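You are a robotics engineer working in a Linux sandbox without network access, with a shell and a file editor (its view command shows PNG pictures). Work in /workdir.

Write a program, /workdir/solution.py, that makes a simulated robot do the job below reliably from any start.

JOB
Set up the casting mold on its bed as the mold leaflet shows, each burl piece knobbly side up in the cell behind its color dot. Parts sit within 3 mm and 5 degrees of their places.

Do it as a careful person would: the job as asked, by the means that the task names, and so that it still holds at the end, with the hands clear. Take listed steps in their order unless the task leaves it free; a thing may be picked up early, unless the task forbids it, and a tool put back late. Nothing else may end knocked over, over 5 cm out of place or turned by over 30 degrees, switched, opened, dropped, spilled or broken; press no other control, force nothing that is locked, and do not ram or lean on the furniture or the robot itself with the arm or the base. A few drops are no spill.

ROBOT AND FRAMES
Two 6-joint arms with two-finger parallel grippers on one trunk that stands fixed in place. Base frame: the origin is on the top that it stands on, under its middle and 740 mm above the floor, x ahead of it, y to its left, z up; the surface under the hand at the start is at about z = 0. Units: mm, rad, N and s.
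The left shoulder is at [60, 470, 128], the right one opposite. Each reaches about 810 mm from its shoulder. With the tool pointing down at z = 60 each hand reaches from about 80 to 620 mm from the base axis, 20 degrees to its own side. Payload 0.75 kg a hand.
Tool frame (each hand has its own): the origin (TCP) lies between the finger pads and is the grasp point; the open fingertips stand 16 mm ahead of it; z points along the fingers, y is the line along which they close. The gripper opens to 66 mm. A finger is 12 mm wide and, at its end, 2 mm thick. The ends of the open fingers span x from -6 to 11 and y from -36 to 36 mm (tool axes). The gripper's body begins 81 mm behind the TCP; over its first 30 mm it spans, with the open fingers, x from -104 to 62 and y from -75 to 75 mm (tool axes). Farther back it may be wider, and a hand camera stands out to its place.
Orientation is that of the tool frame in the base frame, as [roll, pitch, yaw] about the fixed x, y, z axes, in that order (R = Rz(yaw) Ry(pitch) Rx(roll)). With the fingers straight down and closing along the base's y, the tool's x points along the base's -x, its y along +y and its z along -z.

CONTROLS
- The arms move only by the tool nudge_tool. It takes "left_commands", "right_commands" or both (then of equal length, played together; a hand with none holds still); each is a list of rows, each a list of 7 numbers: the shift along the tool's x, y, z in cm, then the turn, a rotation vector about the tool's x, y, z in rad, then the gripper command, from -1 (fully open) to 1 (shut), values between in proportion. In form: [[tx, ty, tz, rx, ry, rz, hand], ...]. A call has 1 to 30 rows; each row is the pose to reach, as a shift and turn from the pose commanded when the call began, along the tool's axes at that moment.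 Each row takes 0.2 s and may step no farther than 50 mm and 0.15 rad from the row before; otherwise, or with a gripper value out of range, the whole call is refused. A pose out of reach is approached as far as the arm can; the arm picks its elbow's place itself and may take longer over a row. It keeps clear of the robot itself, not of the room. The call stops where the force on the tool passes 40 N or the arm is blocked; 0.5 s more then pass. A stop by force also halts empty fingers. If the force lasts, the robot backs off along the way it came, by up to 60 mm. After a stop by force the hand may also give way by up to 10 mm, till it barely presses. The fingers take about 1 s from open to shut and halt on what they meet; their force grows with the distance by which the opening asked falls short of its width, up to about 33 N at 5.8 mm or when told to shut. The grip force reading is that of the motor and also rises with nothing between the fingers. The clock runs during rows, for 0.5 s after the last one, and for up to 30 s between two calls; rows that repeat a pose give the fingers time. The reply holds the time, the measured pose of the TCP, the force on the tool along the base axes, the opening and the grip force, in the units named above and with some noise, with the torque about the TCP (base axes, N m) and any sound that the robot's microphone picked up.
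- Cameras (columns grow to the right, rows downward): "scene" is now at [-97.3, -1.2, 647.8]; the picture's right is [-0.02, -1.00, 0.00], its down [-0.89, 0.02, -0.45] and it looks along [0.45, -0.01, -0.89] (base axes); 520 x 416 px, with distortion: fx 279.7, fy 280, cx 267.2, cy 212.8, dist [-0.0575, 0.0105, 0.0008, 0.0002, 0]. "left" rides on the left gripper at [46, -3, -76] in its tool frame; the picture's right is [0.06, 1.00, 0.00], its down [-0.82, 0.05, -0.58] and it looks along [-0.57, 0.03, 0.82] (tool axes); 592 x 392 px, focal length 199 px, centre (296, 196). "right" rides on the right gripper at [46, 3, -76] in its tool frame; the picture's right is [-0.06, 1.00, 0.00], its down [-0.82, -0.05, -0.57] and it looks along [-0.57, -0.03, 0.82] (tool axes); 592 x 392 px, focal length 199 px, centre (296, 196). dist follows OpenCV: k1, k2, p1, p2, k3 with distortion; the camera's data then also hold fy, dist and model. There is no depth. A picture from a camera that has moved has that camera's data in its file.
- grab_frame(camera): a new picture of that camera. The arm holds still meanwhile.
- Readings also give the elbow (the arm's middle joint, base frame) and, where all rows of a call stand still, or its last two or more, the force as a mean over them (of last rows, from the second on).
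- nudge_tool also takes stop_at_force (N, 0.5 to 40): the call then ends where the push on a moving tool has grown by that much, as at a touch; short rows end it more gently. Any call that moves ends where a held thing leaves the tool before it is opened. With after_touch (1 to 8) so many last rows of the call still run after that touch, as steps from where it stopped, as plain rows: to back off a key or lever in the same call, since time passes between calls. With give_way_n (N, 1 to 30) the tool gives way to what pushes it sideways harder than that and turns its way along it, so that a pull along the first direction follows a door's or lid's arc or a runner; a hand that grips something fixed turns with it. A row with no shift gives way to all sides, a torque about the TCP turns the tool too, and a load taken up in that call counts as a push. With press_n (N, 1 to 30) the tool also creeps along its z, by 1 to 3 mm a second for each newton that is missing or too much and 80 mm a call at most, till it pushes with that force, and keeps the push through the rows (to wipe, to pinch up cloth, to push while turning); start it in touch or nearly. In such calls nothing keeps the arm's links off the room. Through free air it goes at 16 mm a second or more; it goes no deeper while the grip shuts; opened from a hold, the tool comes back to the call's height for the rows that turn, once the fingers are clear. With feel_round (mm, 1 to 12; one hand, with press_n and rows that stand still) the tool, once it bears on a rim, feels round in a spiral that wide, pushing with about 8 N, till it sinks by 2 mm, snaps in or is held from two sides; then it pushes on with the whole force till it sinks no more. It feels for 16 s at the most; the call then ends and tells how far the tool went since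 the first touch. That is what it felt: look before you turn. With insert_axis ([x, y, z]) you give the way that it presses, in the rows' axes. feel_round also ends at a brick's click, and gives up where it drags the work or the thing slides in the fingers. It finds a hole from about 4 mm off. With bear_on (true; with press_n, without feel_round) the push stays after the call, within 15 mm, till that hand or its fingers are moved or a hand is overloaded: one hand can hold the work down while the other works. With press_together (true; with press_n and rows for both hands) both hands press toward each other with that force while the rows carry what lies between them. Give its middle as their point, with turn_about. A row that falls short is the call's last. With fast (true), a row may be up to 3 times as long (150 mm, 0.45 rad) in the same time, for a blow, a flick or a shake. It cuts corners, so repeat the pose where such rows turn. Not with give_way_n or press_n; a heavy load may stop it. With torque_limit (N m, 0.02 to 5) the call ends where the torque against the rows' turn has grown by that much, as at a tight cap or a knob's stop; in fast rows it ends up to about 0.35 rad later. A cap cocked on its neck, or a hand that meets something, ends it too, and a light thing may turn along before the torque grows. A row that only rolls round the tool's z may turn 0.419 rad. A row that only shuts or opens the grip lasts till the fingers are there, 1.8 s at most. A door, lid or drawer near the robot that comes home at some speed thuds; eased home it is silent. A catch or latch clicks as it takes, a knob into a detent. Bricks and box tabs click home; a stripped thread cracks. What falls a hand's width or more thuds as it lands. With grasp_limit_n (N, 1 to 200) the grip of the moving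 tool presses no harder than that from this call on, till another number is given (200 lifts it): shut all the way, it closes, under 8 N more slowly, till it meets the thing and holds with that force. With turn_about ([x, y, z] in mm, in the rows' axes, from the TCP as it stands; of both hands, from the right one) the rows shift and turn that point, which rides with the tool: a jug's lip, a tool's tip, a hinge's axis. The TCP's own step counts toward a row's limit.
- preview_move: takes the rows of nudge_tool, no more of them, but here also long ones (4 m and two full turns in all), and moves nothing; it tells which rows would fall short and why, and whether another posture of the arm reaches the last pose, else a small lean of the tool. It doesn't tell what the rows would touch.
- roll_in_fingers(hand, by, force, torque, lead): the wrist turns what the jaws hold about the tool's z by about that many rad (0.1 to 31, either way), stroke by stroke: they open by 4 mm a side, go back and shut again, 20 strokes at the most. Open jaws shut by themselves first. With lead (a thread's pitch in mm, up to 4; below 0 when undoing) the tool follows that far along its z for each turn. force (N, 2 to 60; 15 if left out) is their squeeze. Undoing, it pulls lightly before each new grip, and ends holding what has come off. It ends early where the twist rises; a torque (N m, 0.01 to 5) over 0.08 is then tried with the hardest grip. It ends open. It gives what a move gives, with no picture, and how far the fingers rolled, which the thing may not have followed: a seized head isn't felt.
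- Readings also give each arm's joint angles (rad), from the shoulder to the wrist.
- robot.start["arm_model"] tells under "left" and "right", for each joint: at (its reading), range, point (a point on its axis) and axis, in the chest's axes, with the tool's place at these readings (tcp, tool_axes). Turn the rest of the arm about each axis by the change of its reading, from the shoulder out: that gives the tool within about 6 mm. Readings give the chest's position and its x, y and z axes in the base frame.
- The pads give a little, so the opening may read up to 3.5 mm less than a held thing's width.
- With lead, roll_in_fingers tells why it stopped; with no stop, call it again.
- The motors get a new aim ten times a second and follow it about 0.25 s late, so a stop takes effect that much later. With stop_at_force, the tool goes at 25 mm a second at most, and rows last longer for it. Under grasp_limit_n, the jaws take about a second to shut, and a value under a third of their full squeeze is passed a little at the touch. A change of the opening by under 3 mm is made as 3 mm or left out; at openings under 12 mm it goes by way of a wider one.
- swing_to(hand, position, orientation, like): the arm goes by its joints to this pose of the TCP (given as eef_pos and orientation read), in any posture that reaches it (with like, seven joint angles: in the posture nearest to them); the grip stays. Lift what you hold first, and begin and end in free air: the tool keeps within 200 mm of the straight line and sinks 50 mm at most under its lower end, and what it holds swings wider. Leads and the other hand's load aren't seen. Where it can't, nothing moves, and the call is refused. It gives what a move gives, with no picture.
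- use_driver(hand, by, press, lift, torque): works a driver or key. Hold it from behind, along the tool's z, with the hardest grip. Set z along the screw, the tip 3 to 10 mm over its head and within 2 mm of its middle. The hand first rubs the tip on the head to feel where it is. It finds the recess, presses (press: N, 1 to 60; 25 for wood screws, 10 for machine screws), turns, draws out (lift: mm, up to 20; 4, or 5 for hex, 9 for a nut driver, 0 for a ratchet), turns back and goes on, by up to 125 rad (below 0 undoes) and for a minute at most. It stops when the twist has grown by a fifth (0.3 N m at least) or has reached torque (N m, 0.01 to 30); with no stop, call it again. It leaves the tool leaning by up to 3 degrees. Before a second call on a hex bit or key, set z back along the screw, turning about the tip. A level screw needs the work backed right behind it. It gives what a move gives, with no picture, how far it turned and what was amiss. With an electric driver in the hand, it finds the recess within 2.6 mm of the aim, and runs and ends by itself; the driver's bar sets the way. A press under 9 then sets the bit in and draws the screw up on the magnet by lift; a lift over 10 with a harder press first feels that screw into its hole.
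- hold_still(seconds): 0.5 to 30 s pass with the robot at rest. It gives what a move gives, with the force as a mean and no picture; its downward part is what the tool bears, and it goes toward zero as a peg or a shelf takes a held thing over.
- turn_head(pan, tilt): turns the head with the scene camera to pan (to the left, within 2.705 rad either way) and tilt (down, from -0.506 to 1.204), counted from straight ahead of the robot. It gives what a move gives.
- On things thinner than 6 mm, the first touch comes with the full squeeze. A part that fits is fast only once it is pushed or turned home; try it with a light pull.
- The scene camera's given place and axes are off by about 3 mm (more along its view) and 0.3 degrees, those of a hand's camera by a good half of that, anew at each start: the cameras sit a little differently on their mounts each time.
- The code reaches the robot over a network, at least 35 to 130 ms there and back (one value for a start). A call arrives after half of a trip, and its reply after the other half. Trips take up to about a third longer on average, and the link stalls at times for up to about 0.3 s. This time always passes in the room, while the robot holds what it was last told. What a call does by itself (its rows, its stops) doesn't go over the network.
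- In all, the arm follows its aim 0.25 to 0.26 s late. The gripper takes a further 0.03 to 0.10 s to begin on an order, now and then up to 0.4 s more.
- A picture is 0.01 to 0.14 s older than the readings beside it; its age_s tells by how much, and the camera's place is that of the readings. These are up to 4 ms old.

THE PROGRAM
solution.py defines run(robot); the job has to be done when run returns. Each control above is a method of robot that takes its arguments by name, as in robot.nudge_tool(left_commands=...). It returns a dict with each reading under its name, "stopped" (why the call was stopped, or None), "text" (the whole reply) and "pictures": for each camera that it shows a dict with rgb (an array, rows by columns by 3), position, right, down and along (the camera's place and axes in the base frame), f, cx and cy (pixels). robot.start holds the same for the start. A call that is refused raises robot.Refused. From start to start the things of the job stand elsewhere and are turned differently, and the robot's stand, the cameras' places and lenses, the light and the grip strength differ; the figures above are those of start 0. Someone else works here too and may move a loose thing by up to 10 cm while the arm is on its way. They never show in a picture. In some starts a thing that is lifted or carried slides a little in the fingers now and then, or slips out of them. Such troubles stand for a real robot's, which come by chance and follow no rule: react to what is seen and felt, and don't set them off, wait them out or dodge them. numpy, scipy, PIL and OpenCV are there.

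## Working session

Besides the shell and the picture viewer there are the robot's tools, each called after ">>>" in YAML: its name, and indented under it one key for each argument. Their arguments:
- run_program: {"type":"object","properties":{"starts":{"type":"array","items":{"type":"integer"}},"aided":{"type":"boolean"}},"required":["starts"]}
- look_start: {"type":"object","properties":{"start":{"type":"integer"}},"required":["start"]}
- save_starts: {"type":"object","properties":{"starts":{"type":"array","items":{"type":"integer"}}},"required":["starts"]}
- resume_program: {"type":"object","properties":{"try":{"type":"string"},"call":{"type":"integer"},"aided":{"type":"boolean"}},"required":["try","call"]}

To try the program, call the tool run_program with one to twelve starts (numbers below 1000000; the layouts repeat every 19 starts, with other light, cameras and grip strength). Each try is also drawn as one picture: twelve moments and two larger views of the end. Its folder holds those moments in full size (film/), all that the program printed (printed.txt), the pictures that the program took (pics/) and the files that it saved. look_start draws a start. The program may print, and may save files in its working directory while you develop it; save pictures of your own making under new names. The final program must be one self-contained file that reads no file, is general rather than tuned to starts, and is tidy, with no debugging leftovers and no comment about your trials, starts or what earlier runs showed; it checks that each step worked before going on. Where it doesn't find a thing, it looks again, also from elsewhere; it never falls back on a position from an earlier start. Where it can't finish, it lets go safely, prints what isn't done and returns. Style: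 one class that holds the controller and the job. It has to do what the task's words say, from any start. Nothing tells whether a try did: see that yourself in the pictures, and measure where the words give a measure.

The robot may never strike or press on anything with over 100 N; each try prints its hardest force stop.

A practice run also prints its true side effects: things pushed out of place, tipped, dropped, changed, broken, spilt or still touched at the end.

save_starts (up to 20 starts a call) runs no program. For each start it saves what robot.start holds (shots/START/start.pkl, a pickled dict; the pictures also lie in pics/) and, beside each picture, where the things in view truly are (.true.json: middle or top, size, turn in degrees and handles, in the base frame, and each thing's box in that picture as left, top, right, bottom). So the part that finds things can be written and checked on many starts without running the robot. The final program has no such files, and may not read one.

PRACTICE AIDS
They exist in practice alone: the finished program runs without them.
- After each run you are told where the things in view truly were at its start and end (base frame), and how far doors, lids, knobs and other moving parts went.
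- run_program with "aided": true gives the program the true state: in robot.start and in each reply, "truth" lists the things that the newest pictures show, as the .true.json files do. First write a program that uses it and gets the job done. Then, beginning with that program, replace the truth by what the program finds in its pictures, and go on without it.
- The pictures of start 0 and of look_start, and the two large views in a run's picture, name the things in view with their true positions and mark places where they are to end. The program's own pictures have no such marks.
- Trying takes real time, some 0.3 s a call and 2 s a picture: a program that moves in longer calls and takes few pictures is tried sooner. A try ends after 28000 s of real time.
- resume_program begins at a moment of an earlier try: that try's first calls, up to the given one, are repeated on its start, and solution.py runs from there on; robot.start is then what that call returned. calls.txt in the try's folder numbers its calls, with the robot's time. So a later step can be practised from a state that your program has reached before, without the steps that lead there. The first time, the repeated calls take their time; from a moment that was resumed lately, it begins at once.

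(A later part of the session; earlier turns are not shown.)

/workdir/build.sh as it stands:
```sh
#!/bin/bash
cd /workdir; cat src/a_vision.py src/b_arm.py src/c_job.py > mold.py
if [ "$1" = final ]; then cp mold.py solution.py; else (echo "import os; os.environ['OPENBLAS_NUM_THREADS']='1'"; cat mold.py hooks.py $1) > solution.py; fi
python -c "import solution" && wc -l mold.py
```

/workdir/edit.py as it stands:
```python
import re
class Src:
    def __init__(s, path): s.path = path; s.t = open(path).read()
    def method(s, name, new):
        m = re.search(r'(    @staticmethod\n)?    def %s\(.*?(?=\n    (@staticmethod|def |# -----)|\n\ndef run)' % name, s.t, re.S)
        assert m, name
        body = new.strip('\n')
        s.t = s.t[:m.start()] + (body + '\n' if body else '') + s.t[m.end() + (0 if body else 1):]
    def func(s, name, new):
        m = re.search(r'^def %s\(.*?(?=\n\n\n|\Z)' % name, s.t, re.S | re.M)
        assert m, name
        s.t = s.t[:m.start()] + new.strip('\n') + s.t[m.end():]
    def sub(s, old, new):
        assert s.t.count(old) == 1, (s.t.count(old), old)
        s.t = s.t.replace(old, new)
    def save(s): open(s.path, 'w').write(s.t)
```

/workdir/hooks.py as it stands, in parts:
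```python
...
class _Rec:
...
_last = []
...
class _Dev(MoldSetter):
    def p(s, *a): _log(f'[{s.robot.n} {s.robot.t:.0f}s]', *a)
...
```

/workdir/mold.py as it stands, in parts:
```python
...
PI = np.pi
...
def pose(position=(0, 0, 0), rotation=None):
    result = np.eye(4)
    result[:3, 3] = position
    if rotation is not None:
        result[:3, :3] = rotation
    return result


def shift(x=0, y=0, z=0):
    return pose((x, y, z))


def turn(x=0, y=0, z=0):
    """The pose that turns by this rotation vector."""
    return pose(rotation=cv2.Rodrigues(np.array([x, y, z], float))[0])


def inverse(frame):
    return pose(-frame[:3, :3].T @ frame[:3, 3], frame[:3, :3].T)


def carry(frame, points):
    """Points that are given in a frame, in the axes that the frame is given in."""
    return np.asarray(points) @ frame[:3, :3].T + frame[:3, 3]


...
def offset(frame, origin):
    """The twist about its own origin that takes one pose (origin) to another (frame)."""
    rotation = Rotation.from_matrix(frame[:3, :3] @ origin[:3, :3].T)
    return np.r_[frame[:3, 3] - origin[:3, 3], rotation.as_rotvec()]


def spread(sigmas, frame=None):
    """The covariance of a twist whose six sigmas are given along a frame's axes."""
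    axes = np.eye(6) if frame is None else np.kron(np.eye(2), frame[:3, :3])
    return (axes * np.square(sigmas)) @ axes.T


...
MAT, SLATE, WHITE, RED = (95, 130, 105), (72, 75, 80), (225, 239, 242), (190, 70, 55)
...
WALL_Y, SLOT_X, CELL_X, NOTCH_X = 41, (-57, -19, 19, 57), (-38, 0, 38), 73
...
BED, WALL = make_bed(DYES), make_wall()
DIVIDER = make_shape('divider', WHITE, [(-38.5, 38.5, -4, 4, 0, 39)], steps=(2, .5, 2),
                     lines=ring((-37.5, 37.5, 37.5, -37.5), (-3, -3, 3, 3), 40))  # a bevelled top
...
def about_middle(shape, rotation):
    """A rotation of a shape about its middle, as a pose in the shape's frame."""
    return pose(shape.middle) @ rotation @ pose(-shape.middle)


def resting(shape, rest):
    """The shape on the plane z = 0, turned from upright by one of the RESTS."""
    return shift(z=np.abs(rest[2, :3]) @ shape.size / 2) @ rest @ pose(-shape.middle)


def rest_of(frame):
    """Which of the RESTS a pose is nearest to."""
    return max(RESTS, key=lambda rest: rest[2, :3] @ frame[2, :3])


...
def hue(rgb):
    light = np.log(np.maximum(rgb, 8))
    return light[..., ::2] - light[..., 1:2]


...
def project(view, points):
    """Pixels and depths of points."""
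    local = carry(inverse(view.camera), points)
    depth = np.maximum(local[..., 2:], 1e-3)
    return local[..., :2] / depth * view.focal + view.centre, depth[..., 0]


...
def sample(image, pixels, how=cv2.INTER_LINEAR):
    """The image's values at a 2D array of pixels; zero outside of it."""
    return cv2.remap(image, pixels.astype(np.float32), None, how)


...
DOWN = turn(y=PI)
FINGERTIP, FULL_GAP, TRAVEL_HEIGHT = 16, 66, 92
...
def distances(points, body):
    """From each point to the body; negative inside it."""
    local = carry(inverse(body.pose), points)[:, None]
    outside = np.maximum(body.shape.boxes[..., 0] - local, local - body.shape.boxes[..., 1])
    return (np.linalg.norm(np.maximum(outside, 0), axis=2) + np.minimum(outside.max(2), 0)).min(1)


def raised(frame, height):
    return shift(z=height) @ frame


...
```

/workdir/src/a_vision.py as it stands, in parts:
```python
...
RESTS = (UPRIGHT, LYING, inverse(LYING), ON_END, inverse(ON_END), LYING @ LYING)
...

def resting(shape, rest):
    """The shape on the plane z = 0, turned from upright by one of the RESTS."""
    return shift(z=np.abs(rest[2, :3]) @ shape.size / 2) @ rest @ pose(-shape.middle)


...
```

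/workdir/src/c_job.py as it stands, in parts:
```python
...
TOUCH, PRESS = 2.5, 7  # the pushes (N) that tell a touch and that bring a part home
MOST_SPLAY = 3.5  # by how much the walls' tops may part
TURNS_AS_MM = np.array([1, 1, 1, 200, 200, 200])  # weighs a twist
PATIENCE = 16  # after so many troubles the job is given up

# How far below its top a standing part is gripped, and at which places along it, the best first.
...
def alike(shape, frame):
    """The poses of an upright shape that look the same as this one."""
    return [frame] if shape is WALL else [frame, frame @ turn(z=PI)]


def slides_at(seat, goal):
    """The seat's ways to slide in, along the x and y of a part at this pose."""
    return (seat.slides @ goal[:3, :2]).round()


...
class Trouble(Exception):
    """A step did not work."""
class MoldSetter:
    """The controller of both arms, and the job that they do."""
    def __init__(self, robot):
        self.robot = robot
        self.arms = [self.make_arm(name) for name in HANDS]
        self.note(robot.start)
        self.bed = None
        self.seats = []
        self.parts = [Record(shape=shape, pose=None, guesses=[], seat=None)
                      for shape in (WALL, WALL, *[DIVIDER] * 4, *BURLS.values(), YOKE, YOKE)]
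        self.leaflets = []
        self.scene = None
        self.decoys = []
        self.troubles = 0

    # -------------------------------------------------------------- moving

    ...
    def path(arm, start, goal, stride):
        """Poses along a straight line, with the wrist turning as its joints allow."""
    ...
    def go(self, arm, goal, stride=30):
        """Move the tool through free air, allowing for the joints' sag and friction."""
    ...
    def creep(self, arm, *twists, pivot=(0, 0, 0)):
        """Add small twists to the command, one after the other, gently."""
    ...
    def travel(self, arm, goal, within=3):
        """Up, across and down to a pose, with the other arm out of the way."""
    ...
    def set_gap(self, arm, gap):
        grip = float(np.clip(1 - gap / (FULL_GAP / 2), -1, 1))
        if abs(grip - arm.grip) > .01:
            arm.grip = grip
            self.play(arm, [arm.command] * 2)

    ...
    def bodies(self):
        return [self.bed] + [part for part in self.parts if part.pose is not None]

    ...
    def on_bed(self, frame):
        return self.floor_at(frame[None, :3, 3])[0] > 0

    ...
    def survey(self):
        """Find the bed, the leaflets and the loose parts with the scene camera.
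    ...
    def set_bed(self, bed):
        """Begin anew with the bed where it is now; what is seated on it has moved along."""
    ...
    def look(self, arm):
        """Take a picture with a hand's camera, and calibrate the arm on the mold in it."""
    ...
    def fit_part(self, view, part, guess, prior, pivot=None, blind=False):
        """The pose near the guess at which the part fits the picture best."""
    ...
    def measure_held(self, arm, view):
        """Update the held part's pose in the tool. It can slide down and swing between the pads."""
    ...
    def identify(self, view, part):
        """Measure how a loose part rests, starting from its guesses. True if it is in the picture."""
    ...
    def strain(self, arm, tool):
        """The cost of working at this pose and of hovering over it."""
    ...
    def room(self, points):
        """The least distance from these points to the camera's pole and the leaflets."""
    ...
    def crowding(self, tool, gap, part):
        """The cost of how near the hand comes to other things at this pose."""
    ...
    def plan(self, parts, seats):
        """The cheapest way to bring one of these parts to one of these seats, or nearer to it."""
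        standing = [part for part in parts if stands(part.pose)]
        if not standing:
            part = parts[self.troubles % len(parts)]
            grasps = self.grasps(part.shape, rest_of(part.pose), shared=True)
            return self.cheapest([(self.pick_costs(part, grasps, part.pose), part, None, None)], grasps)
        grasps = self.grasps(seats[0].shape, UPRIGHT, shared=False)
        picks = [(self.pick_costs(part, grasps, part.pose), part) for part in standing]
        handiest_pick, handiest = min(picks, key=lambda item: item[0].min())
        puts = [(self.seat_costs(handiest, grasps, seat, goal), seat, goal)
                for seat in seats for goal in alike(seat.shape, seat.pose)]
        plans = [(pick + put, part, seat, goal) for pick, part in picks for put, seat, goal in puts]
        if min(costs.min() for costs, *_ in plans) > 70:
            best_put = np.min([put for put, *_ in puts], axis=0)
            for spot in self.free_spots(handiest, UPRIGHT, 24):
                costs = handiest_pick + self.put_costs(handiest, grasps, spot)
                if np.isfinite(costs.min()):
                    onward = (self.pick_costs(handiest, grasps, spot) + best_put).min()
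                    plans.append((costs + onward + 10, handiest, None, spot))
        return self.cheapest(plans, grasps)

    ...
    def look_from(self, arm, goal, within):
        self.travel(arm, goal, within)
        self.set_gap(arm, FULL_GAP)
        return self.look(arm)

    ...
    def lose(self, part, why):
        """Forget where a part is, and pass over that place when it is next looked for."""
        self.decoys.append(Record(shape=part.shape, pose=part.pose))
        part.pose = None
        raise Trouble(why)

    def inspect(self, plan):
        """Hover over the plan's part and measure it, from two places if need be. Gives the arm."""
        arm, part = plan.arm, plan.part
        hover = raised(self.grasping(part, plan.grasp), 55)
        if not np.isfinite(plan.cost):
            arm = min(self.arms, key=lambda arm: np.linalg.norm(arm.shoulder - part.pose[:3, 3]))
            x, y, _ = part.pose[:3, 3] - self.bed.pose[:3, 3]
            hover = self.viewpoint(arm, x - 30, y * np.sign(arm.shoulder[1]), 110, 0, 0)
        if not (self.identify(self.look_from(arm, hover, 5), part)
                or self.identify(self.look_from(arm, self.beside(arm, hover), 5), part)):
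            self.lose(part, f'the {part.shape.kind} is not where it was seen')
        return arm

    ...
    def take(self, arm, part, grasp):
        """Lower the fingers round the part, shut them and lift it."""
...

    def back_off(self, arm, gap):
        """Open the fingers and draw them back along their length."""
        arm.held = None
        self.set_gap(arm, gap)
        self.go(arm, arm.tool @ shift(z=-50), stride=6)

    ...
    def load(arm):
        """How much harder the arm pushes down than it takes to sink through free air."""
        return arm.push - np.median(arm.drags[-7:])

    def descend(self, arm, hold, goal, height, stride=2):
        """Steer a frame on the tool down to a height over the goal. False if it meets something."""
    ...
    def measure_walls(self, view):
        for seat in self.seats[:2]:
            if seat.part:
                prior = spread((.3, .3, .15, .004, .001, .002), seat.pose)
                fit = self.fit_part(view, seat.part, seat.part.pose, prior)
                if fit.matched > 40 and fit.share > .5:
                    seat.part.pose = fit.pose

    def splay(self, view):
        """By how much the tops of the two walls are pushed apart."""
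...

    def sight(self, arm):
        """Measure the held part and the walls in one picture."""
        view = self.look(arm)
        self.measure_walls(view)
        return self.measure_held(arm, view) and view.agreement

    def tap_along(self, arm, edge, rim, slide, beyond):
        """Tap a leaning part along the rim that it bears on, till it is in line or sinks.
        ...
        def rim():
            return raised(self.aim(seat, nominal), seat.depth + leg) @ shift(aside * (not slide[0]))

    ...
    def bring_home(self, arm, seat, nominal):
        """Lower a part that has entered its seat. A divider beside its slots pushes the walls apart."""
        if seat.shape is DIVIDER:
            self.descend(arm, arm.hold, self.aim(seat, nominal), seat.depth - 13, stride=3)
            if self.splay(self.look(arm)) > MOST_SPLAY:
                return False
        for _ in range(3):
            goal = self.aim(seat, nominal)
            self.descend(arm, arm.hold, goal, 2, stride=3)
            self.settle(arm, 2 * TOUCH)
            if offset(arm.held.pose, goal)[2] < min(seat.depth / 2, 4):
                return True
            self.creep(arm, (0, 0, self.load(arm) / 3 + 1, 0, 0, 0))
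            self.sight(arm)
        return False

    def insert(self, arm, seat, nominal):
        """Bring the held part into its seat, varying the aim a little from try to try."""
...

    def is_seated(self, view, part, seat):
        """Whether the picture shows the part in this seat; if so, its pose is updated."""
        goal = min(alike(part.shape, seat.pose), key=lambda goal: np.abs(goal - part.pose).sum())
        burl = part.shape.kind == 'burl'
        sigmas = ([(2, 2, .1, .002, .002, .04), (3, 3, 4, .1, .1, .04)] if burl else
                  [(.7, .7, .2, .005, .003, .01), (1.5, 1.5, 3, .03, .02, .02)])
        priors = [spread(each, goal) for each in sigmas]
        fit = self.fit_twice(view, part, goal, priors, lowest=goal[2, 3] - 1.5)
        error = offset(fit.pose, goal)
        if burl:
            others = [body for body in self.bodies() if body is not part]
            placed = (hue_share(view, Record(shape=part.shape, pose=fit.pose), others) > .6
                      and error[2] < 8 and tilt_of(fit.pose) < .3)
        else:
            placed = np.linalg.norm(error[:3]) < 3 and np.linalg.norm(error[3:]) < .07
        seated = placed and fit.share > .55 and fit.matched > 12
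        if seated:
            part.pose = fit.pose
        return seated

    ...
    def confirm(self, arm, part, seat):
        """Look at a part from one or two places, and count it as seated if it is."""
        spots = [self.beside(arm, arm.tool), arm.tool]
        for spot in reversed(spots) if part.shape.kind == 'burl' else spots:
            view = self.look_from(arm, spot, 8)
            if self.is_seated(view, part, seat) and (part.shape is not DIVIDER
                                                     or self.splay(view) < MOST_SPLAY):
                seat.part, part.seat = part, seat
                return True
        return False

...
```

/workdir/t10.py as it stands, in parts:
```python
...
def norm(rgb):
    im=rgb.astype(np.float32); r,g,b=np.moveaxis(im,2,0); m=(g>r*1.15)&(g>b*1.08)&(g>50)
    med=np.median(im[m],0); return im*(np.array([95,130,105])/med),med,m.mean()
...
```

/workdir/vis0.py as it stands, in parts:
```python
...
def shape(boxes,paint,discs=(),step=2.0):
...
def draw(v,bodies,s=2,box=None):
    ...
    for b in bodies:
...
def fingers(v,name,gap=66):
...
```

```bash
cd /workdir
cat > ed7.py <<'E'
from edit import Src
s = Src('src/c_job.py')
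s.sub("""MOST_SPLAY = 3.5  # by how much the walls' tops may part
""", """MOST_SPLAY = 3.5  # by how much the walls' tops may part
HOME = {'wall': 1.6, 'divider': 4, 'yoke': 2.1}  # how high a part may read when it is home
SHOVE = 60  # how far a part is pushed that the fingers cannot get round
""")
s.sub("""        self.decoys = []
        self.troubles = 0
""", """        self.decoys = []
        self.failed_picks = []
        self.troubles = 0
""")
s.method('free_spots', '''
    def footprint(self, part, frame):
        """Points of the table under and round a part at this pose, and how much of them is bare mat."""
        ends = carry(pose(rotation=rest_of(frame)[:3, :3]), part.shape.size / 2)
        half = np.abs(ends) + 14
        patch = [(x, y, 0) for x in np.linspace(-half[0], half[0], 13)
                 for y in np.linspace(-half[1], half[1], 7)]
        level = frame @ pose(part.shape.middle) @ inverse(rest_of(frame))
        points = carry(level, patch) * (1, 1, 0)
        colours = sample(self.scene.image, project(self.scene, points)[0][None])[0]
        return points, np.mean(np.linalg.norm(hue(colours) - hue(MAT), axis=1) < .2)

    def free_spots(self, part, rest, count):
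        """Poses for the resting part on bare mat, first those that both arms reach best."""
        others = [body for body in self.bodies() if body is not part]
        draws = np.random.default_rng(self.troubles).uniform((90, -350, 0), (480, 350, 2 * PI), (2000, 3))
        spots = []
        for x, y, yaw in sorted(draws, key=lambda draw: np.hypot(draw[0] - 60, 470 + abs(draw[1]))):
            spot = shift(x, y) @ turn(z=yaw) @ resting(part.shape, rest)
            points, bare = self.footprint(part, spot)
            if (bare > .93 and self.room(points) > 35
                    and all(distances(points + (0, 0, 5), body).min() > 0 for body in others)):
                spots.append(spot)
            if len(spots) == count:
                break
        return spots
''')
s.sub('''    def back_off(self, arm, gap):''', '''    def shove(self, part):
        """Push a part along its length with shut fingers, toward bare mat. False if there is no room."""
        rest = rest_of(part.pose)
        size = np.abs(rest[:3, :3]) @ part.shape.size
        axes = part.pose @ inverse(rest)
        tips = carry(part.pose, part.shape.middle) + (0, 0, max(size[2] / 2 - 10, 2.5 - size[2] / 2))
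        choices = []
        for arm, way, facing in product(self.arms, (0, PI), (0, PI)):
            heading = turn(z=np.arctan2(axes[1, 0], axes[0, 0]) + way)
            start, end = (pose(tips) @ heading @ shift(x - size[0] / 2) @ turn(z=facing) @ DOWN
                          @ shift(z=-FINGERTIP) for x in (-16, SHOVE - 6))
            bare = self.footprint(part, pose(SHOVE * heading[:3, 0]) @ part.pose)[1]
            cost = sum(self.strain(arm, tool) + self.crowding(tool, 0, part) for tool in (start, end))
            choices.append((cost - 100 * bare, arm, start, end))
        cost, arm, start, end = min(choices, key=lambda choice: choice[0])
        if self.on_bed(part.pose) or not np.isfinite(cost):
            return False
        self.identify(self.look_from(arm, raised(start, 40), 3), part)
        self.set_gap(arm, 0)
        if not self.descend(arm, np.eye(4), start, 0, stride=4):
            raise Trouble(f'the fingers met something at the {part.shape.kind}')
        for share in np.linspace(0, 1, 8)[1:]:
            self.creep(arm, offset(pose(share * (end - start)[:3, 3]) @ start, arm.tool))
        self.creep(arm, np.r_[(start - end)[:3, 3] / 8, 0, 0, 0])
        self.survey()
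        return True

    def back_off(self, arm, gap):''')
s.method('sight', '''
    def sight(self, arm):
        """Measure the held part and the walls in one picture. True if the held part is seen."""
        view = self.look(arm)
        self.measure_walls(view)
        return self.measure_held(arm, view)
''')
s.sub("< min(seat.depth / 2, 4):", "< HOME[seat.shape.kind]:")
s.sub('''    def is_seated(self, view, part, seat):
        """Whether the picture shows the part in this seat; if so, its pose is updated."""
        goal = min(alike(part.shape, seat.pose), key=lambda goal: np.abs(goal - part.pose).sum())
''', '''    def is_askew(self, view, part, seat):
        """Whether the picture shows a divider beside its slots, or a part with one end on the rim."""
        if part.shape.kind in ('divider', 'burl'):
            return part.shape is DIVIDER and self.splay(view) > MOST_SPLAY
        goal = place_in(seat, part)
        pitch = seat.depth / (WALL.size[0] if part.shape is WALL else 2 * WALL_Y)
        prior = spread((.7, .6, .2, .005, .002, .7 / part.shape.size[0]), goal)
        propped = [raised(goal, seat.depth / 2) @ about_middle(part.shape, turn(y=side * pitch))
                   for side in (1, -1)]
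        level, *rivals = (self.fit_part(view, part, guess, prior).share for guess in [goal] + propped)
        return max(rivals) > max(level + .04, .55)

    def is_seated(self, view, part, seat):
        """Whether the picture shows the part in this seat; if so, its pose is updated."""
        goal = place_in(seat, part)
''')
s.sub('''def slides_at(seat, goal):''', '''def place_in(seat, part):
    """The seat's pose, turned the way that the part is."""
    return min(alike(part.shape, seat.pose), key=lambda goal: np.abs(goal - part.pose).sum())


def slides_at(seat, goal):''')
s.sub('''            if self.is_seated(view, part, seat) and (part.shape is not DIVIDER
                                                     or self.splay(view) < MOST_SPLAY):
                seat.part''', '''            if self.is_askew(view, part, seat):
                break
            if self.is_seated(view, part, seat):
                seat.part''')
s.sub('''        if not np.isfinite(plan.cost):
            self.lose(part, f'there is no way to move the {shape.kind}')
        arm, seat = plan.arm, plan.seat
        self.take(arm, part, plan.grasp)
''', '''        failures = sum(np.linalg.norm(place - part.pose[:3, 3]) < 12 for place in self.failed_picks)
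        if (failures > 1 or not np.isfinite(plan.cost)) and self.shove(part):
            return
        if not np.isfinite(plan.cost):
            self.lose(part, f'there is no way to move the {shape.kind}')
        arm, seat = plan.arm, plan.seat
        self.failed_picks.append(part.pose[:3, 3])
        self.take(arm, part, plan.grasp)
        self.failed_picks.pop()
''')
s.save()
E
python ed7.py && ./build.sh
```

```text
1747 mold.py
```

```bash
cd /workdir && cat > ed7.py <<'E'
from edit import Src
v = Src('src/a_vision.py')
v.sub('''def resting(shape, rest):
    """The shape on the plane z = 0, turned from upright by one of the RESTS."""
    return shift(z=np.abs(rest[2, :3]) @ shape.size / 2) @ rest @ pose(-shape.middle)
''', '''def extent(shape, rest):
    """The length, width and height of a shape that is turned from upright by one of the RESTS."""
    return np.abs(rest[:3, :3]) @ shape.size


def resting(shape, rest):
    """The pose of the shape that rests like this on the plane z = 0."""
    return shift(z=extent(shape, rest)[2] / 2) @ rest @ pose(-shape.middle)
''')
v.save()
s = Src('src/c_job.py')
s.method('footprint', '''
    def footprint(self, part, frame):
        """Points of the table under and round a part at this pose, and the share of bare mat there."""
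        rest = rest_of(frame)
        half = extent(part.shape, rest) / 2 + 14
        patch = [(x, y, 0) for x in np.linspace(-half[0], half[0], 13)
                 for y in np.linspace(-half[1], half[1], 7)]
        points = carry(frame @ pose(part.shape.middle) @ inverse(rest), patch) * (1, 1, 0)
        colours = sample(self.scene.image, project(self.scene, points)[0][None])[0]
        return points, np.mean(np.linalg.norm(hue(colours) - hue(MAT), axis=1) < .2)
''')
s.method('shove', '''
    def shove(self, part):
        """Push a part along its length toward bare mat, with shut fingers. False without room."""
        rest = rest_of(part.pose)
        length, _, height = extent(part.shape, rest)
        along = (part.pose @ inverse(rest))[:3, 0]
        tips = carry(part.pose, part.shape.middle) + (0, 0, max(height / 2 - 10, 2.5 - height / 2))
        choices = []
        for arm, way, facing in product(self.arms, (0, PI), (0, PI)):
            heading = turn(z=np.arctan2(along[1], along[0]) + way)
            start, end = (pose(tips) @ heading @ shift(x - length / 2) @ turn(z=facing) @ DOWN
                          @ shift(z=-FINGERTIP) for x in (-16, SHOVE - 6))
            bare = self.footprint(part, pose(SHOVE * heading[:3, 0]) @ part.pose)[1]
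            cost = sum(self.strain(arm, tool) + self.crowding(tool, 0, part) for tool in (start, end))
            choices.append((cost - 100 * bare, arm, start, end))
        cost, arm, start, end = min(choices, key=lambda choice: choice[0])
        if self.on_bed(part.pose) or not np.isfinite(cost):
            return False
        self.travel(arm, raised(start, 30))
        self.set_gap(arm, 0)
        if not self.descend(arm, np.eye(4), start, 0, stride=4):
            raise Trouble(f'the fingers met something at the {part.shape.kind}')
        for waypoint in self.path(arm, start, end, 12):
            self.go(arm, waypoint, stride=4)
        self.survey()
        return True
''')
s.save()
E
python ed7.py
cat > x_resume.py <<'E'
# dev harness: goes on from a moment of an earlier run with that run's state
def run(robot):
    import json; _sys.path.insert(0, '/workdir'); import rj
    name, n = json.load(open('/workdir/tmp/resume.json'))
    cache = f'/workdir/tmp/state_{name}_{n}.pkl'
    if not _os.path.exists(cache):
        m, old = rj.job(name, n)
        _pk.dump((old.robot.start, old.arms, old.bed, old.seats, old.parts, old.leaflets, old.scene), open(cache, 'wb'))
    start, arms, bed, seats, parts, leaflets, scene = _pk.load(open(cache, 'rb'))
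    cv2.setNumThreads(1); r = _Rec(robot); r.start = start; job = _Dev(r)
    job.set_bed(bed)
    for new, old in zip(job.parts, parts):
        new.pose = old.pose
        for a, b in zip(job.seats, seats):
            if b.part is old: a.part, new.seat = new, a
        for arm in arms:
            if arm.held is old: arm.held = new
    job.arms, job.leaflets, job.scene, job.troubles = arms, leaflets, scene, 1
    try: job.run()
    finally:
        _pk.dump((r.start, r.log), open('log.pkl', 'wb')); print('cpu %.0f calls %d' % (_tm.process_time(), r.n))
E
./build.sh x_resume.py; sed -n 494,498p runs/025_start32/calls.txt | cut -c1-150; grep -E "RECOVER|plan divider|grip|TEXT" runs/025_start32/dbg.txt | cut -c1-150 | sed -n 28,50p; sed -n 484p runs/025_start5/calls.txt | cut -c1-100
```

```text
1750 mold.py
494 818.8 s nudge_tool
495 820.3 s nudge_tool
496 826.1 s nudge_tool
497 827.2 s nudge_tool
498 829.6 s nudge_tool
[537 902s]   grip left 6.8 of 8.0 [-0.9 -1.6 -1.8 -0.1  0.  -0.2]
[556 938s] plan divider [142.   6.] left divider 2 cost 20 lean 10 w 8.0 0.1s
[561 943s] plan divider [143.   7.] left divider 2 cost 21 lean 10 w 8.0 0.1s
[575 962s]   grip left 6.8 of 8.0 [ 0.3  0.3 -0.4  0.1  0.   0.2]
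[634 1054s] plan divider [ 140. -256.] right FALLEN cost 9 lean -0 w 39.0 0.0s
[639 1068s] plan divider [ 143. -257.] right FALLEN cost 9 lean -0 w 39.0 0.0s
[650 1086s]   grip right 45.4 of 39.0 [ 0.1 -0.8 -0.8 -0.2  0.   0.2]
[650 1086s] RECOVER the fingers missed the divider
[660 1108s] plan divider [ 142. -260.] right FALLEN cost 12 lean -0 w 39.0 0.0s
[666 1124s] plan divider [ 160. -296.] right FALLEN cost 18 lean -0 w 39.0 0.0s
[680 1152s]   grip right 45.4 of 39.0 [ 0.6  0.6 -0.5  0.  -0.  -0.4]
[680 1152s] RECOVER the fingers missed the divider
[689 1167s] plan divider [ 143. -264.] right FALLEN cost 10 lean -0 w 39.0 0.0s
[695 1182s] plan divider [ 145. -265.] right FALLEN cost 10 lean -0 w 39.0 0.0s
[706 1201s]   grip right 45.4 of 39.0 [-0.5  0.  -0.7 -0.1 -0.3  0.2]
[706 1201s] RECOVER the fingers missed the divider
[716 1223s] plan divider [ 145. -267.] right FALLEN cost 12 lean -0 w 39.0 0.0s
[722 1239s] plan divider [ 163. -304.] right FALLEN cost 12 lean 0 w 39.0 0.0s
[730 1249s] RECOVER the fingers met something at the divider
[740 1271s] plan divider [ 145. -267.] right FALLEN cost 12 lean -0 w 39.0 0.0s
[745 1285s] plan divider [ 163. -303.] right FALLEN cost 12 lean 0 w 39.0 0.0s
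[755 1302s]   grip right 45.4 of 39.0 [-0.8  0.9  0.2  0.6  0.2  0.1]
[755 1302s] RECOVER the fingers missed the divider
484 781.8 s grab_frame
```

```bash
cd /workdir && cat > ed7.py <<'E'
from edit import Src
v = Src('src/a_vision.py')
v.sub('''def extent(shape, rest):''', '''def middle_of(body):
    return carry(body.pose, body.shape.middle)


def extent(shape, rest):''')
v.save()
s = Src('src/c_job.py')
s.sub("tips = carry(part.pose, part.shape.middle) + (0", "tips = middle_of(part) + (0")
s.sub("np.linalg.norm(place - part.pose[:3, 3]) < 12", "np.linalg.norm(place - middle_of(part)) < 12")
s.sub("self.failed_picks.append(part.pose[:3, 3])", "self.failed_picks.append(middle_of(part))")
s.save()
E
python ed7.py; cat >> hooks.py <<'E'
_shove = MoldSetter.shove
def _dev_shove(s, part):
    s.p('SHOVE', part.shape.kind, middle_of(part).round()); s.ref = None; r = _shove(s, part); s.p('SHOVED', r); return r
_Dev.shove = _dev_shove
_askew = MoldSetter.is_askew
def _dev_askew(s, view, part, seat):
    r = _askew(s, view, part, seat)
    if part.shape.kind in ('wall', 'yoke'): s.p('  ASKEW', seat.name, r, ['%.2f' % f.share for f in _last[-3:]])
    return r
_Dev.is_askew = _dev_askew
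E
./build.sh x_resume.py
cat > mkstate.py <<'E'
import sys, pickle, rj
name, n = sys.argv[1], int(sys.argv[2])
m, old = rj.job(name, n)
pickle.dump((old.robot.start, old.arms, old.bed, old.seats, old.parts, old.leaflets, old.scene), open(f'/workdir/tmp/state_{name}_{n}.pkl', 'wb')); print(name, old.robot.n)
E
export OPENBLAS_NUM_THREADS=1; (python mkstate.py 025_start32 650 | tail -1) & python mkstate.py 025_start5 484 | tail -1; wait; echo '["025_start32", 650]' > tmp/resume.json
```

```text
1754 mold.py
025_start5 484
025_start32 650
```

>>> resume_program:
  try: "025_start32"
  call: 650
  aided: true

```text
start 32: the program ran to its end; ended at 1869 s after 421 calls; force stops 1, the hardest at 47 N; side effects: none; picture: runs/026_start32/film.png
truly, at the start (base frame, mm): slotted side wall middle [76.0, 167.0, 23.0], turned 113.0 degrees; red clamp yoke middle [486.0, 335.0, 20.0], turned -47.0 degrees; slotted side wall middle [287.0, 224.0, 23.0], turned -23.0 degrees; red clamp yoke middle [387.0, 104.0, 20.0], turned -18.0 degrees; white mold divider middle [92.0, -122.0, 25.0], turned -73.0 degrees; white mold divider middle [105.0, -164.0, 25.0], turned -73.0 degrees; white mold divider middle [118.0, -206.0, 25.0], turned -73.0 degrees; white mold divider middle [131.0, -248.0, 25.0], turned -73.0 degrees; blue burl piece middle [388.0, -176.0, 17.0], turned 152.0 degrees; orange burl piece middle [229.0, -305.0, 17.0], turned -21.0 degrees; purple burl piece middle [246.0, -152.0, 17.0], turned -97.0 degrees; mold leaflet middle [555.0, 48.0, 133.0], turned -89.0 degrees; divider holder middle [111.0, -185.0, 8.0], turned -73.0 degrees
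truly, at the end (base frame, mm): slotted side wall middle [301.0, 49.0, 31.0], turned 90.0 degrees; red clamp yoke middle [486.0, 335.0, 20.0], turned -47.0 degrees; slotted side wall middle [219.0, 49.0, 31.0], turned -90.0 degrees; red clamp yoke middle [387.0, 104.0, 20.0], turned -18.0 degrees; white mold divider middle [260.0, 31.0, 34.0], turned 90.0 degrees; white mold divider middle [260.0, 68.0, 34.0], turned -90.0 degrees; white mold divider middle [260.0, -7.0, 34.0], turned -90.0 degrees; white mold divider middle [40.0, -339.0, 4.0], turned -158.0 degrees; blue burl piece middle [388.0, -176.0, 17.0], turned 152.0 degrees; orange burl piece middle [229.0, -305.0, 17.0], turned -21.0 degrees; purple burl piece middle [246.0, -152.0, 17.0], turned -97.0 degrees; white oil strainer middle [253.0, 540.0, 21.0], turned -90.0 degrees; red exhaust valve middle [253.0, 585.0, 17.0], turned -90.0 degrees; small steel washer middle [195.0, 605.0, 21.0], turned -90.0 degrees; short green vane middle [253.0, 630.0, 20.0], turned 0.0 degrees; flat middle plate middle [364.0, 575.0, 15.0], turned -90.0 degrees
Trouble: the fingers missed the divider
Trouble: the fingers missed the divider
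Trouble: the fingers met something at the divider
Trouble: the fingers met something at the divider
Trouble: the fingers met something at the divider
Trouble: the right arm does not get to its goal
Trouble: the right arm does not get to its goal
Trouble: the right arm does not get to its goal
Trouble: the right arm does not get to its goal
Trouble: the right arm does not get to its goal
Trouble: the right arm does not get to its goal
Trouble: the right arm stopped: stopped in row 1 (right hand): the force on the tool passed its limit at 47 N (the readings are from after the stop) (hand on the robot's body); the commanded pose is now the measured one
Trouble: the right arm does not get to its goal
Trouble: the right arm does not get to its goal
Trouble: a move was refused: row 1 steps farther than a row can; nothing moved
Not done: divider 1, blue burl piece, orange burl piece, purple burl piece, left yoke, right yoke
cpu 70 calls 421
```

```bash
cd /workdir && grep -vE "creep|cal |CHECKED" runs/026_start32/dbg.txt | cut -c1-230 | head -70
```

```text
[6 1101s] survey [265.09  56.78] [('divider', ([149, -279, 9], 0)), ('burl', ([395, -171, 16], 1)), ('burl', ([234, -301, 15], 1)), ('burl', ([251, -147, 15], 1)), ('yoke', ([494, 345, 20], 1)), ('yoke', ([394, 112, 20], 1))]
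[9 1108s] plan divider [ 142. -260.] right FALLEN cost 8 lean -0 w 39.0 0.0s
[15 1124s]   ident divider True 2 ['160/200', '31/197'] [ 3.81 -0.55  0.25 -0.02 -0.    0.37] z 9.2 up [ 18.4  -54.27   0.01]
[15 1124s] plan divider [ 146. -261.] right FALLEN cost 8 lean -0 w 39.0 0.0s
[17 1125s]   ident divider True 3 ['135/162', '135/162', '119/166'] [  13.2   -36.06   -2.28 -162.88  -54.93   -0.97] z 7.0 up [-18.09  53.77   8.07]
[19 1127s]    descend (0,) {'stride': 4}
[26 1142s]   grip right 45.4 of 39.0 [-0.9  0.6 -0.6  0.1  0.1  0.2]
[26 1142s] RECOVER the fingers missed the divider
[33 1158s] survey [265.09  56.78] [('divider', ([150, -281, 9], 0)), ('burl', ([395, -171, 16], 1)), ('burl', ([234, -301, 16], 1)), ('burl', ([251, -147, 15], 1)), ('yoke', ([494, 345, 20], 1)), ('yoke', ([394, 112, 20], 1))]
[36 1165s] plan divider [ 144. -263.] right FALLEN cost 10 lean -0 w 39.0 0.0s
[42 1180s]   ident divider True 6 ['137/165', '135/166', '123/163'] [  17.46  -36.73   -0.64 -163.25  -56.82   -1.3 ] z 8.4 up [-18.89  53.62   7.13]
[42 1180s] plan divider [ 161. -300.] right FALLEN cost 13 lean 0 w 39.0 0.0s
[44 1182s]   ident divider True 7 ['169/200', '132/148', '136/166'] [ 0.42 -0.17 -0.17  0.04  0.   -0.06] z 8.2 up [-18.83  53.64   7.16]
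[46 1184s]    descend (0,) {'stride': 4}
[53 1199s]   grip right 45.4 of 39.0 [-0.5 -0.2 -2.2 -0.1  0.3 -0.1]
[53 1199s] RECOVER the fingers missed the divider
[60 1215s] survey [265.09  56.78] [('divider', ([151, -285, 9], 0)), ('burl', ([395, -171, 16], 1)), ('burl', ([234, -301, 16], 1)), ('burl', ([251, -147, 15], 1)), ('yoke', ([494, 345, 20], 1)), ('yoke', ([394, 112, 20], 1))]
[63 1221s] plan divider [ 145. -267.] right FALLEN cost 11 lean -0 w 39.0 0.0s
[69 1238s]   ident divider True 6 ['138/164', '137/164', '121/168'] [  18.03  -36.51   -1.35 -161.88  -58.94   -0.86] z 7.6 up [-19.65  53.27   7.7 ]
[69 1238s] plan divider [ 163. -304.] right FALLEN cost 18 lean 0 w 39.0 0.0s
[69 1238s] SHOVE divider [ 156. -285.   10.]
[73 1244s]    descend (0,) {'stride': 4}
[92 1275s] survey [265.09  56.78] [('divider', ([116, -309, 4], 0)), ('burl', ([395, -171, 16], 1)), ('burl', ([233, -301, 16], 1)), ('burl', ([251, -147, 15], 1)), ('yoke', ([494, 345, 20], 1)), ('yoke', ([394, 112, 20], 1))]
[92 1275s] SHOVED True
[92 1275s] plan divider [ 109. -291.] right FALLEN cost 25 lean -0 w 39.0 0.0s
[97 1290s]   ident divider True 14 ['132/168', '119/148', '91/98'] [  17.74  -34.28    3.03 -168.37  -62.42   -0.51] z 7.0 up [-19.73  53.79   0.45]
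[97 1290s] plan divider [ 127. -325.] right FALLEN cost 13 lean 0 w 39.0 0.0s
[99 1291s]   ident divider True 7 ['120/146', '130/166', '129/166'] [ 0.74  0.4  -0.22 -0.02 -0.   -0.16] z 6.8 up [-19.59  53.85   0.43]
[101 1294s]    descend (0,) {'stride': 4}
[104 1298s] RECOVER the fingers met something at the divider
[111 1313s] survey [265.09  56.78] [('divider', ([116, -309, 4], 0)), ('burl', ([395, -171, 16], 1)), ('burl', ([233, -301, 16], 1)), ('burl', ([251, -147, 15], 1)), ('yoke', ([494, 345, 20], 1)), ('yoke', ([394, 112, 20], 1))]
[114 1320s] plan divider [ 109. -291.] right FALLEN cost 25 lean -0 w 39.0 0.0s
[119 1335s]   ident divider True 6 ['167/198', '153/180', '114/179'] [  18.05  -34.08    4.61 -168.71  -62.75   -1.96] z 8.6 up [-19.94  53.72   0.01]
[119 1335s] plan divider [ 127. -325.] right FALLEN cost 15 lean 0 w 39.0 0.0s
[121 1336s]   ident divider True 7 ['132/153', '136/165', '135/165'] [ 0.24  0.26 -0.36  0.01 -0.03 -0.2 ] z 8.2 up [-19.75  53.79   0.  ]
[123 1338s]    descend (0,) {'stride': 4}
[126 1343s] RECOVER the fingers met something at the divider
[133 1358s] survey [265.09  56.78] [('divider', ([116, -309, 4], 0)), ('burl', ([395, -171, 16], 1)), ('burl', ([234, -301, 16], 1)), ('burl', ([251, -147, 15], 1)), ('yoke', ([494, 345, 20], 1)), ('yoke', ([394, 112, 20], 1))]
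[136 1364s] plan divider [ 109. -291.] right FALLEN cost 27 lean -0 w 39.0 0.0s
[140 1373s]   ident divider True 6 ['113/131', '105/118', '67/118'] [ 3.04  2.19  2.92 -3.97  2.91 -0.39] z 6.9 up [ 19.75 -53.72   2.71]
[140 1373s] plan divider [ 112. -289.] right FALLEN cost 15 lean -0 w 39.0 0.0s
[140 1373s] SHOVE divider [ 119. -307.    8.]
[145 1384s]    descend (0,) {'stride': 4}
[166 1418s] survey [265.09  56.78] [('divider', ([61, -329, 4], 0)), ('burl', ([395, -171, 16], 1)), ('burl', ([233, -301, 16], 1)), ('burl', ([251, -147, 15], 1)), ('yoke', ([494, 345, 20], 1)), ('yoke', ([394, 112, 20], 1))]
[166 1418s] SHOVED True
[166 1418s] plan divider [  55. -310.] right FALLEN cost 43 lean -0 w 39.0 0.0s
[171 1432s]   ident divider True 6 ['168/201', '155/182', '111/181'] [ 4.58  2.26  3.83  0.08 -0.8   0.09] z 7.8 up [ 19.33 -53.94   0.19]
[171 1432s] plan divider [  59. -308.] right FALLEN cost 27 lean -0 w 39.0 0.0s
[173 1433s]   ident divider True 7 ['114/163', '114/164', '111/163'] [ 1.86  0.9  -0.33 -0.03  0.09 -0.03] z 7.5 up [ 19.31 -53.95   0.19]
[175] TEXT time: 1435.6 | left_eef_pos: [237.8, 493.1, 168.6] | left_orientation: [-3.122, -0.019, -3.124] | left_wrist_force: [0.0, 0.2, 0.3] | left_moment: [-0.01, 0.0, -0.01] | left_finger_gap: 65.5 | left_gripper_force: 0.1 | 
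[175 1436s]    descend (0,) {'stride': 4}
[177] TEXT time: 1438.3 | left_eef_pos: [237.8, 493.1, 168.6] | left_orientation: [-3.122, -0.019, -3.124] | left_wrist_force: [-0.7, 0.2, 0.0] | left_moment: [0.04, -0.01, -0.01] | left_finger_gap: 65.5 | left_gripper_force: 0.1 
[178] TEXT time: 1439.5 | left_eef_pos: [237.8, 493.1, 168.6] | left_orientation: [-3.122, -0.019, -3.124] | left_wrist_force: [0.8, 1.1, -0.7] | left_moment: [-0.01, 0.01, -0.01] | left_finger_gap: 65.5 | left_gripper_force: 0.0 
[179] TEXT time: 1440.6 | left_eef_pos: [237.8, 493.1, 168.6] | left_orientation: [-3.122, -0.019, -3.124] | left_wrist_force: [-0.7, 0.3, -0.3] | left_moment: [-0.01, -0.01, 0.0] | left_finger_gap: 65.5 | left_gripper_force: 0.1 
[180] TEXT time: 1441.8 | left_eef_pos: [237.8, 493.1, 168.6] | left_orientation: [-3.122, -0.019, -3.124] | left_wrist_force: [0.1, 0.1, -0.1] | left_moment: [0.04, -0.03, -0.01] | left_finger_gap: 65.5 | left_gripper_force: 0.0 
[181] TEXT time: 1442.9 | left_eef_pos: [237.8, 493.1, 168.6] | left_orientation: [-3.122, -0.019, -3.124] | left_wrist_force: [-0.3, -0.3, 0.3] | left_moment: [0.04, 0.03, -0.03] | left_finger_gap: 65.5 | left_gripper_force: 0.1 
[182] TEXT time: 1444.1 | left_eef_pos: [237.8, 493.1, 168.6] | left_orientation: [-3.122, -0.019, -3.124] | left_wrist_force: [0.0, -0.2, -0.4] | left_moment: [0.02, -0.01, -0.01] | left_finger_gap: 65.5 | left_gripper_force: 0.1
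[183] TEXT time: 1445.2 | left_eef_pos: [237.8, 493.0, 168.6] | left_orientation: [-3.122, -0.019, -3.124] | left_wrist_force: [-0.2, -0.1, -0.6] | left_moment: [-0.02, -0.02, 0.02] | left_finger_gap: 65.5 | left_gripper_force: 0.
[184] TEXT time: 1446.3 | left_eef_pos: [237.8, 493.0, 168.6] | left_orientation: [-3.122, -0.019, -3.124] | left_wrist_force: [0.1, 0.4, -0.3] | left_moment: [0.0, -0.03, -0.05] | left_finger_gap: 65.5 | left_gripper_force: 0.1 |
[185] TEXT time: 1447.5 | left_eef_pos: [237.8, 493.0, 168.6] | left_orientation: [-3.122, -0.019, -3.124] | left_wrist_force: [-0.7, -0.6, -0.5] | left_moment: [-0.01, 0.01, 0.01] | left_finger_gap: 65.5 | left_gripper_force: 0.1
[186] TEXT time: 1448.8 | left_eef_pos: [237.8, 493.0, 168.6] | left_orientation: [-3.122, -0.019, -3.124] | left_wrist_force: [-0.2, -0.3, 0.1] | left_moment: [-0.02, -0.01, -0.03] | left_finger_gap: 65.5 | left_gripper_force: 0.
[187] TEXT time: 1449.7 | left_eef_pos: [237.8, 493.0, 168.6] | left_orientation: [-3.122, -0.019, -3.124] | left_wrist_force: [-0.4, 0.5, 0.3] | left_moment: [-0.01, 0.01, 0.01] | left_finger_gap: 65.5 | left_gripper_force: 0.0 |
[188] TEXT time: 1450.8 | left_eef_pos: [237.8, 493.0, 168.7] | left_orientation: [-3.122, -0.019, -3.124] | left_wrist_force: [-0.6, 0.1, -0.6] | left_moment: [0.03, 0.03, 0.02] | left_finger_gap: 65.5 | left_gripper_force: 0.2 |
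[189] TEXT time: 1452.0 | left_eef_pos: [237.8, 493.0, 168.7] | left_orientation: [-3.122, -0.019, -3.124] | left_wrist_force: [-0.2, -0.7, 0.0] | left_moment: [0.01, -0.02, 0.01] | left_finger_gap: 65.5 | left_gripper_force: 0.0 
[190] TEXT time: 1453.1 | left_eef_pos: [237.8, 493.0, 168.7] | left_orientation: [-3.122, -0.019, -3.124] | left_wrist_force: [0.3, -0.3, 0.1] | left_moment: [0.0, 0.01, 0.0] | left_finger_gap: 65.5 | left_gripper_force: 0.0 | le
[191] TEXT time: 1454.3 | left_eef_pos: [237.8, 493.0, 168.7] | left_orientation: [-3.122, -0.019, -3.124] | left_wrist_force: [0.5, 0.2, 0.9] | left_moment: [0.03, -0.03, 0.0] | left_finger_gap: 65.5 | left_gripper_force: 0.0 | l
[192] TEXT time: 1455.4 | left_eef_pos: [237.8, 493.0, 168.7] | left_orientation: [-3.122, -0.019, -3.124] | left_wrist_force: [0.6, -0.2, 0.6] | left_moment: [-0.05, 0.02, 0.0] | left_finger_gap: 65.5 | left_gripper_force: 0.1 | 
[193] TEXT time: 1456.5 | left_eef_pos: [237.8, 493.0, 168.7] | left_orientation: [-3.122, -0.019, -3.124] | left_wrist_force: [0.4, 0.3, -0.4] | left_moment: [-0.01, 0.0, 0.02] | left_finger_gap: 65.5 | left_gripper_force: 0.0 | 
[194] TEXT time: 1457.7 | left_eef_pos: [237.8, 493.0, 168.7] | left_orientation: [-3.122, -0.019, -3.124] | left_wrist_force: [-1.2, 0.6, 0.1] | left_moment: [0.01, 0.01, 0.01] | left_finger_gap: 65.5 | left_gripper_force: 0.1 | 
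[195] TEXT time: 1458.8 | left_eef_pos: [237.8, 493.0, 168.7] | left_orientation: [-3.122, -0.019, -3.124] | left_wrist_force: [0.1, 0.5, -0.8] | left_moment: [0.02, 0.03, -0.01] | left_finger_gap: 65.5 | left_gripper_force: 0.1 |
```

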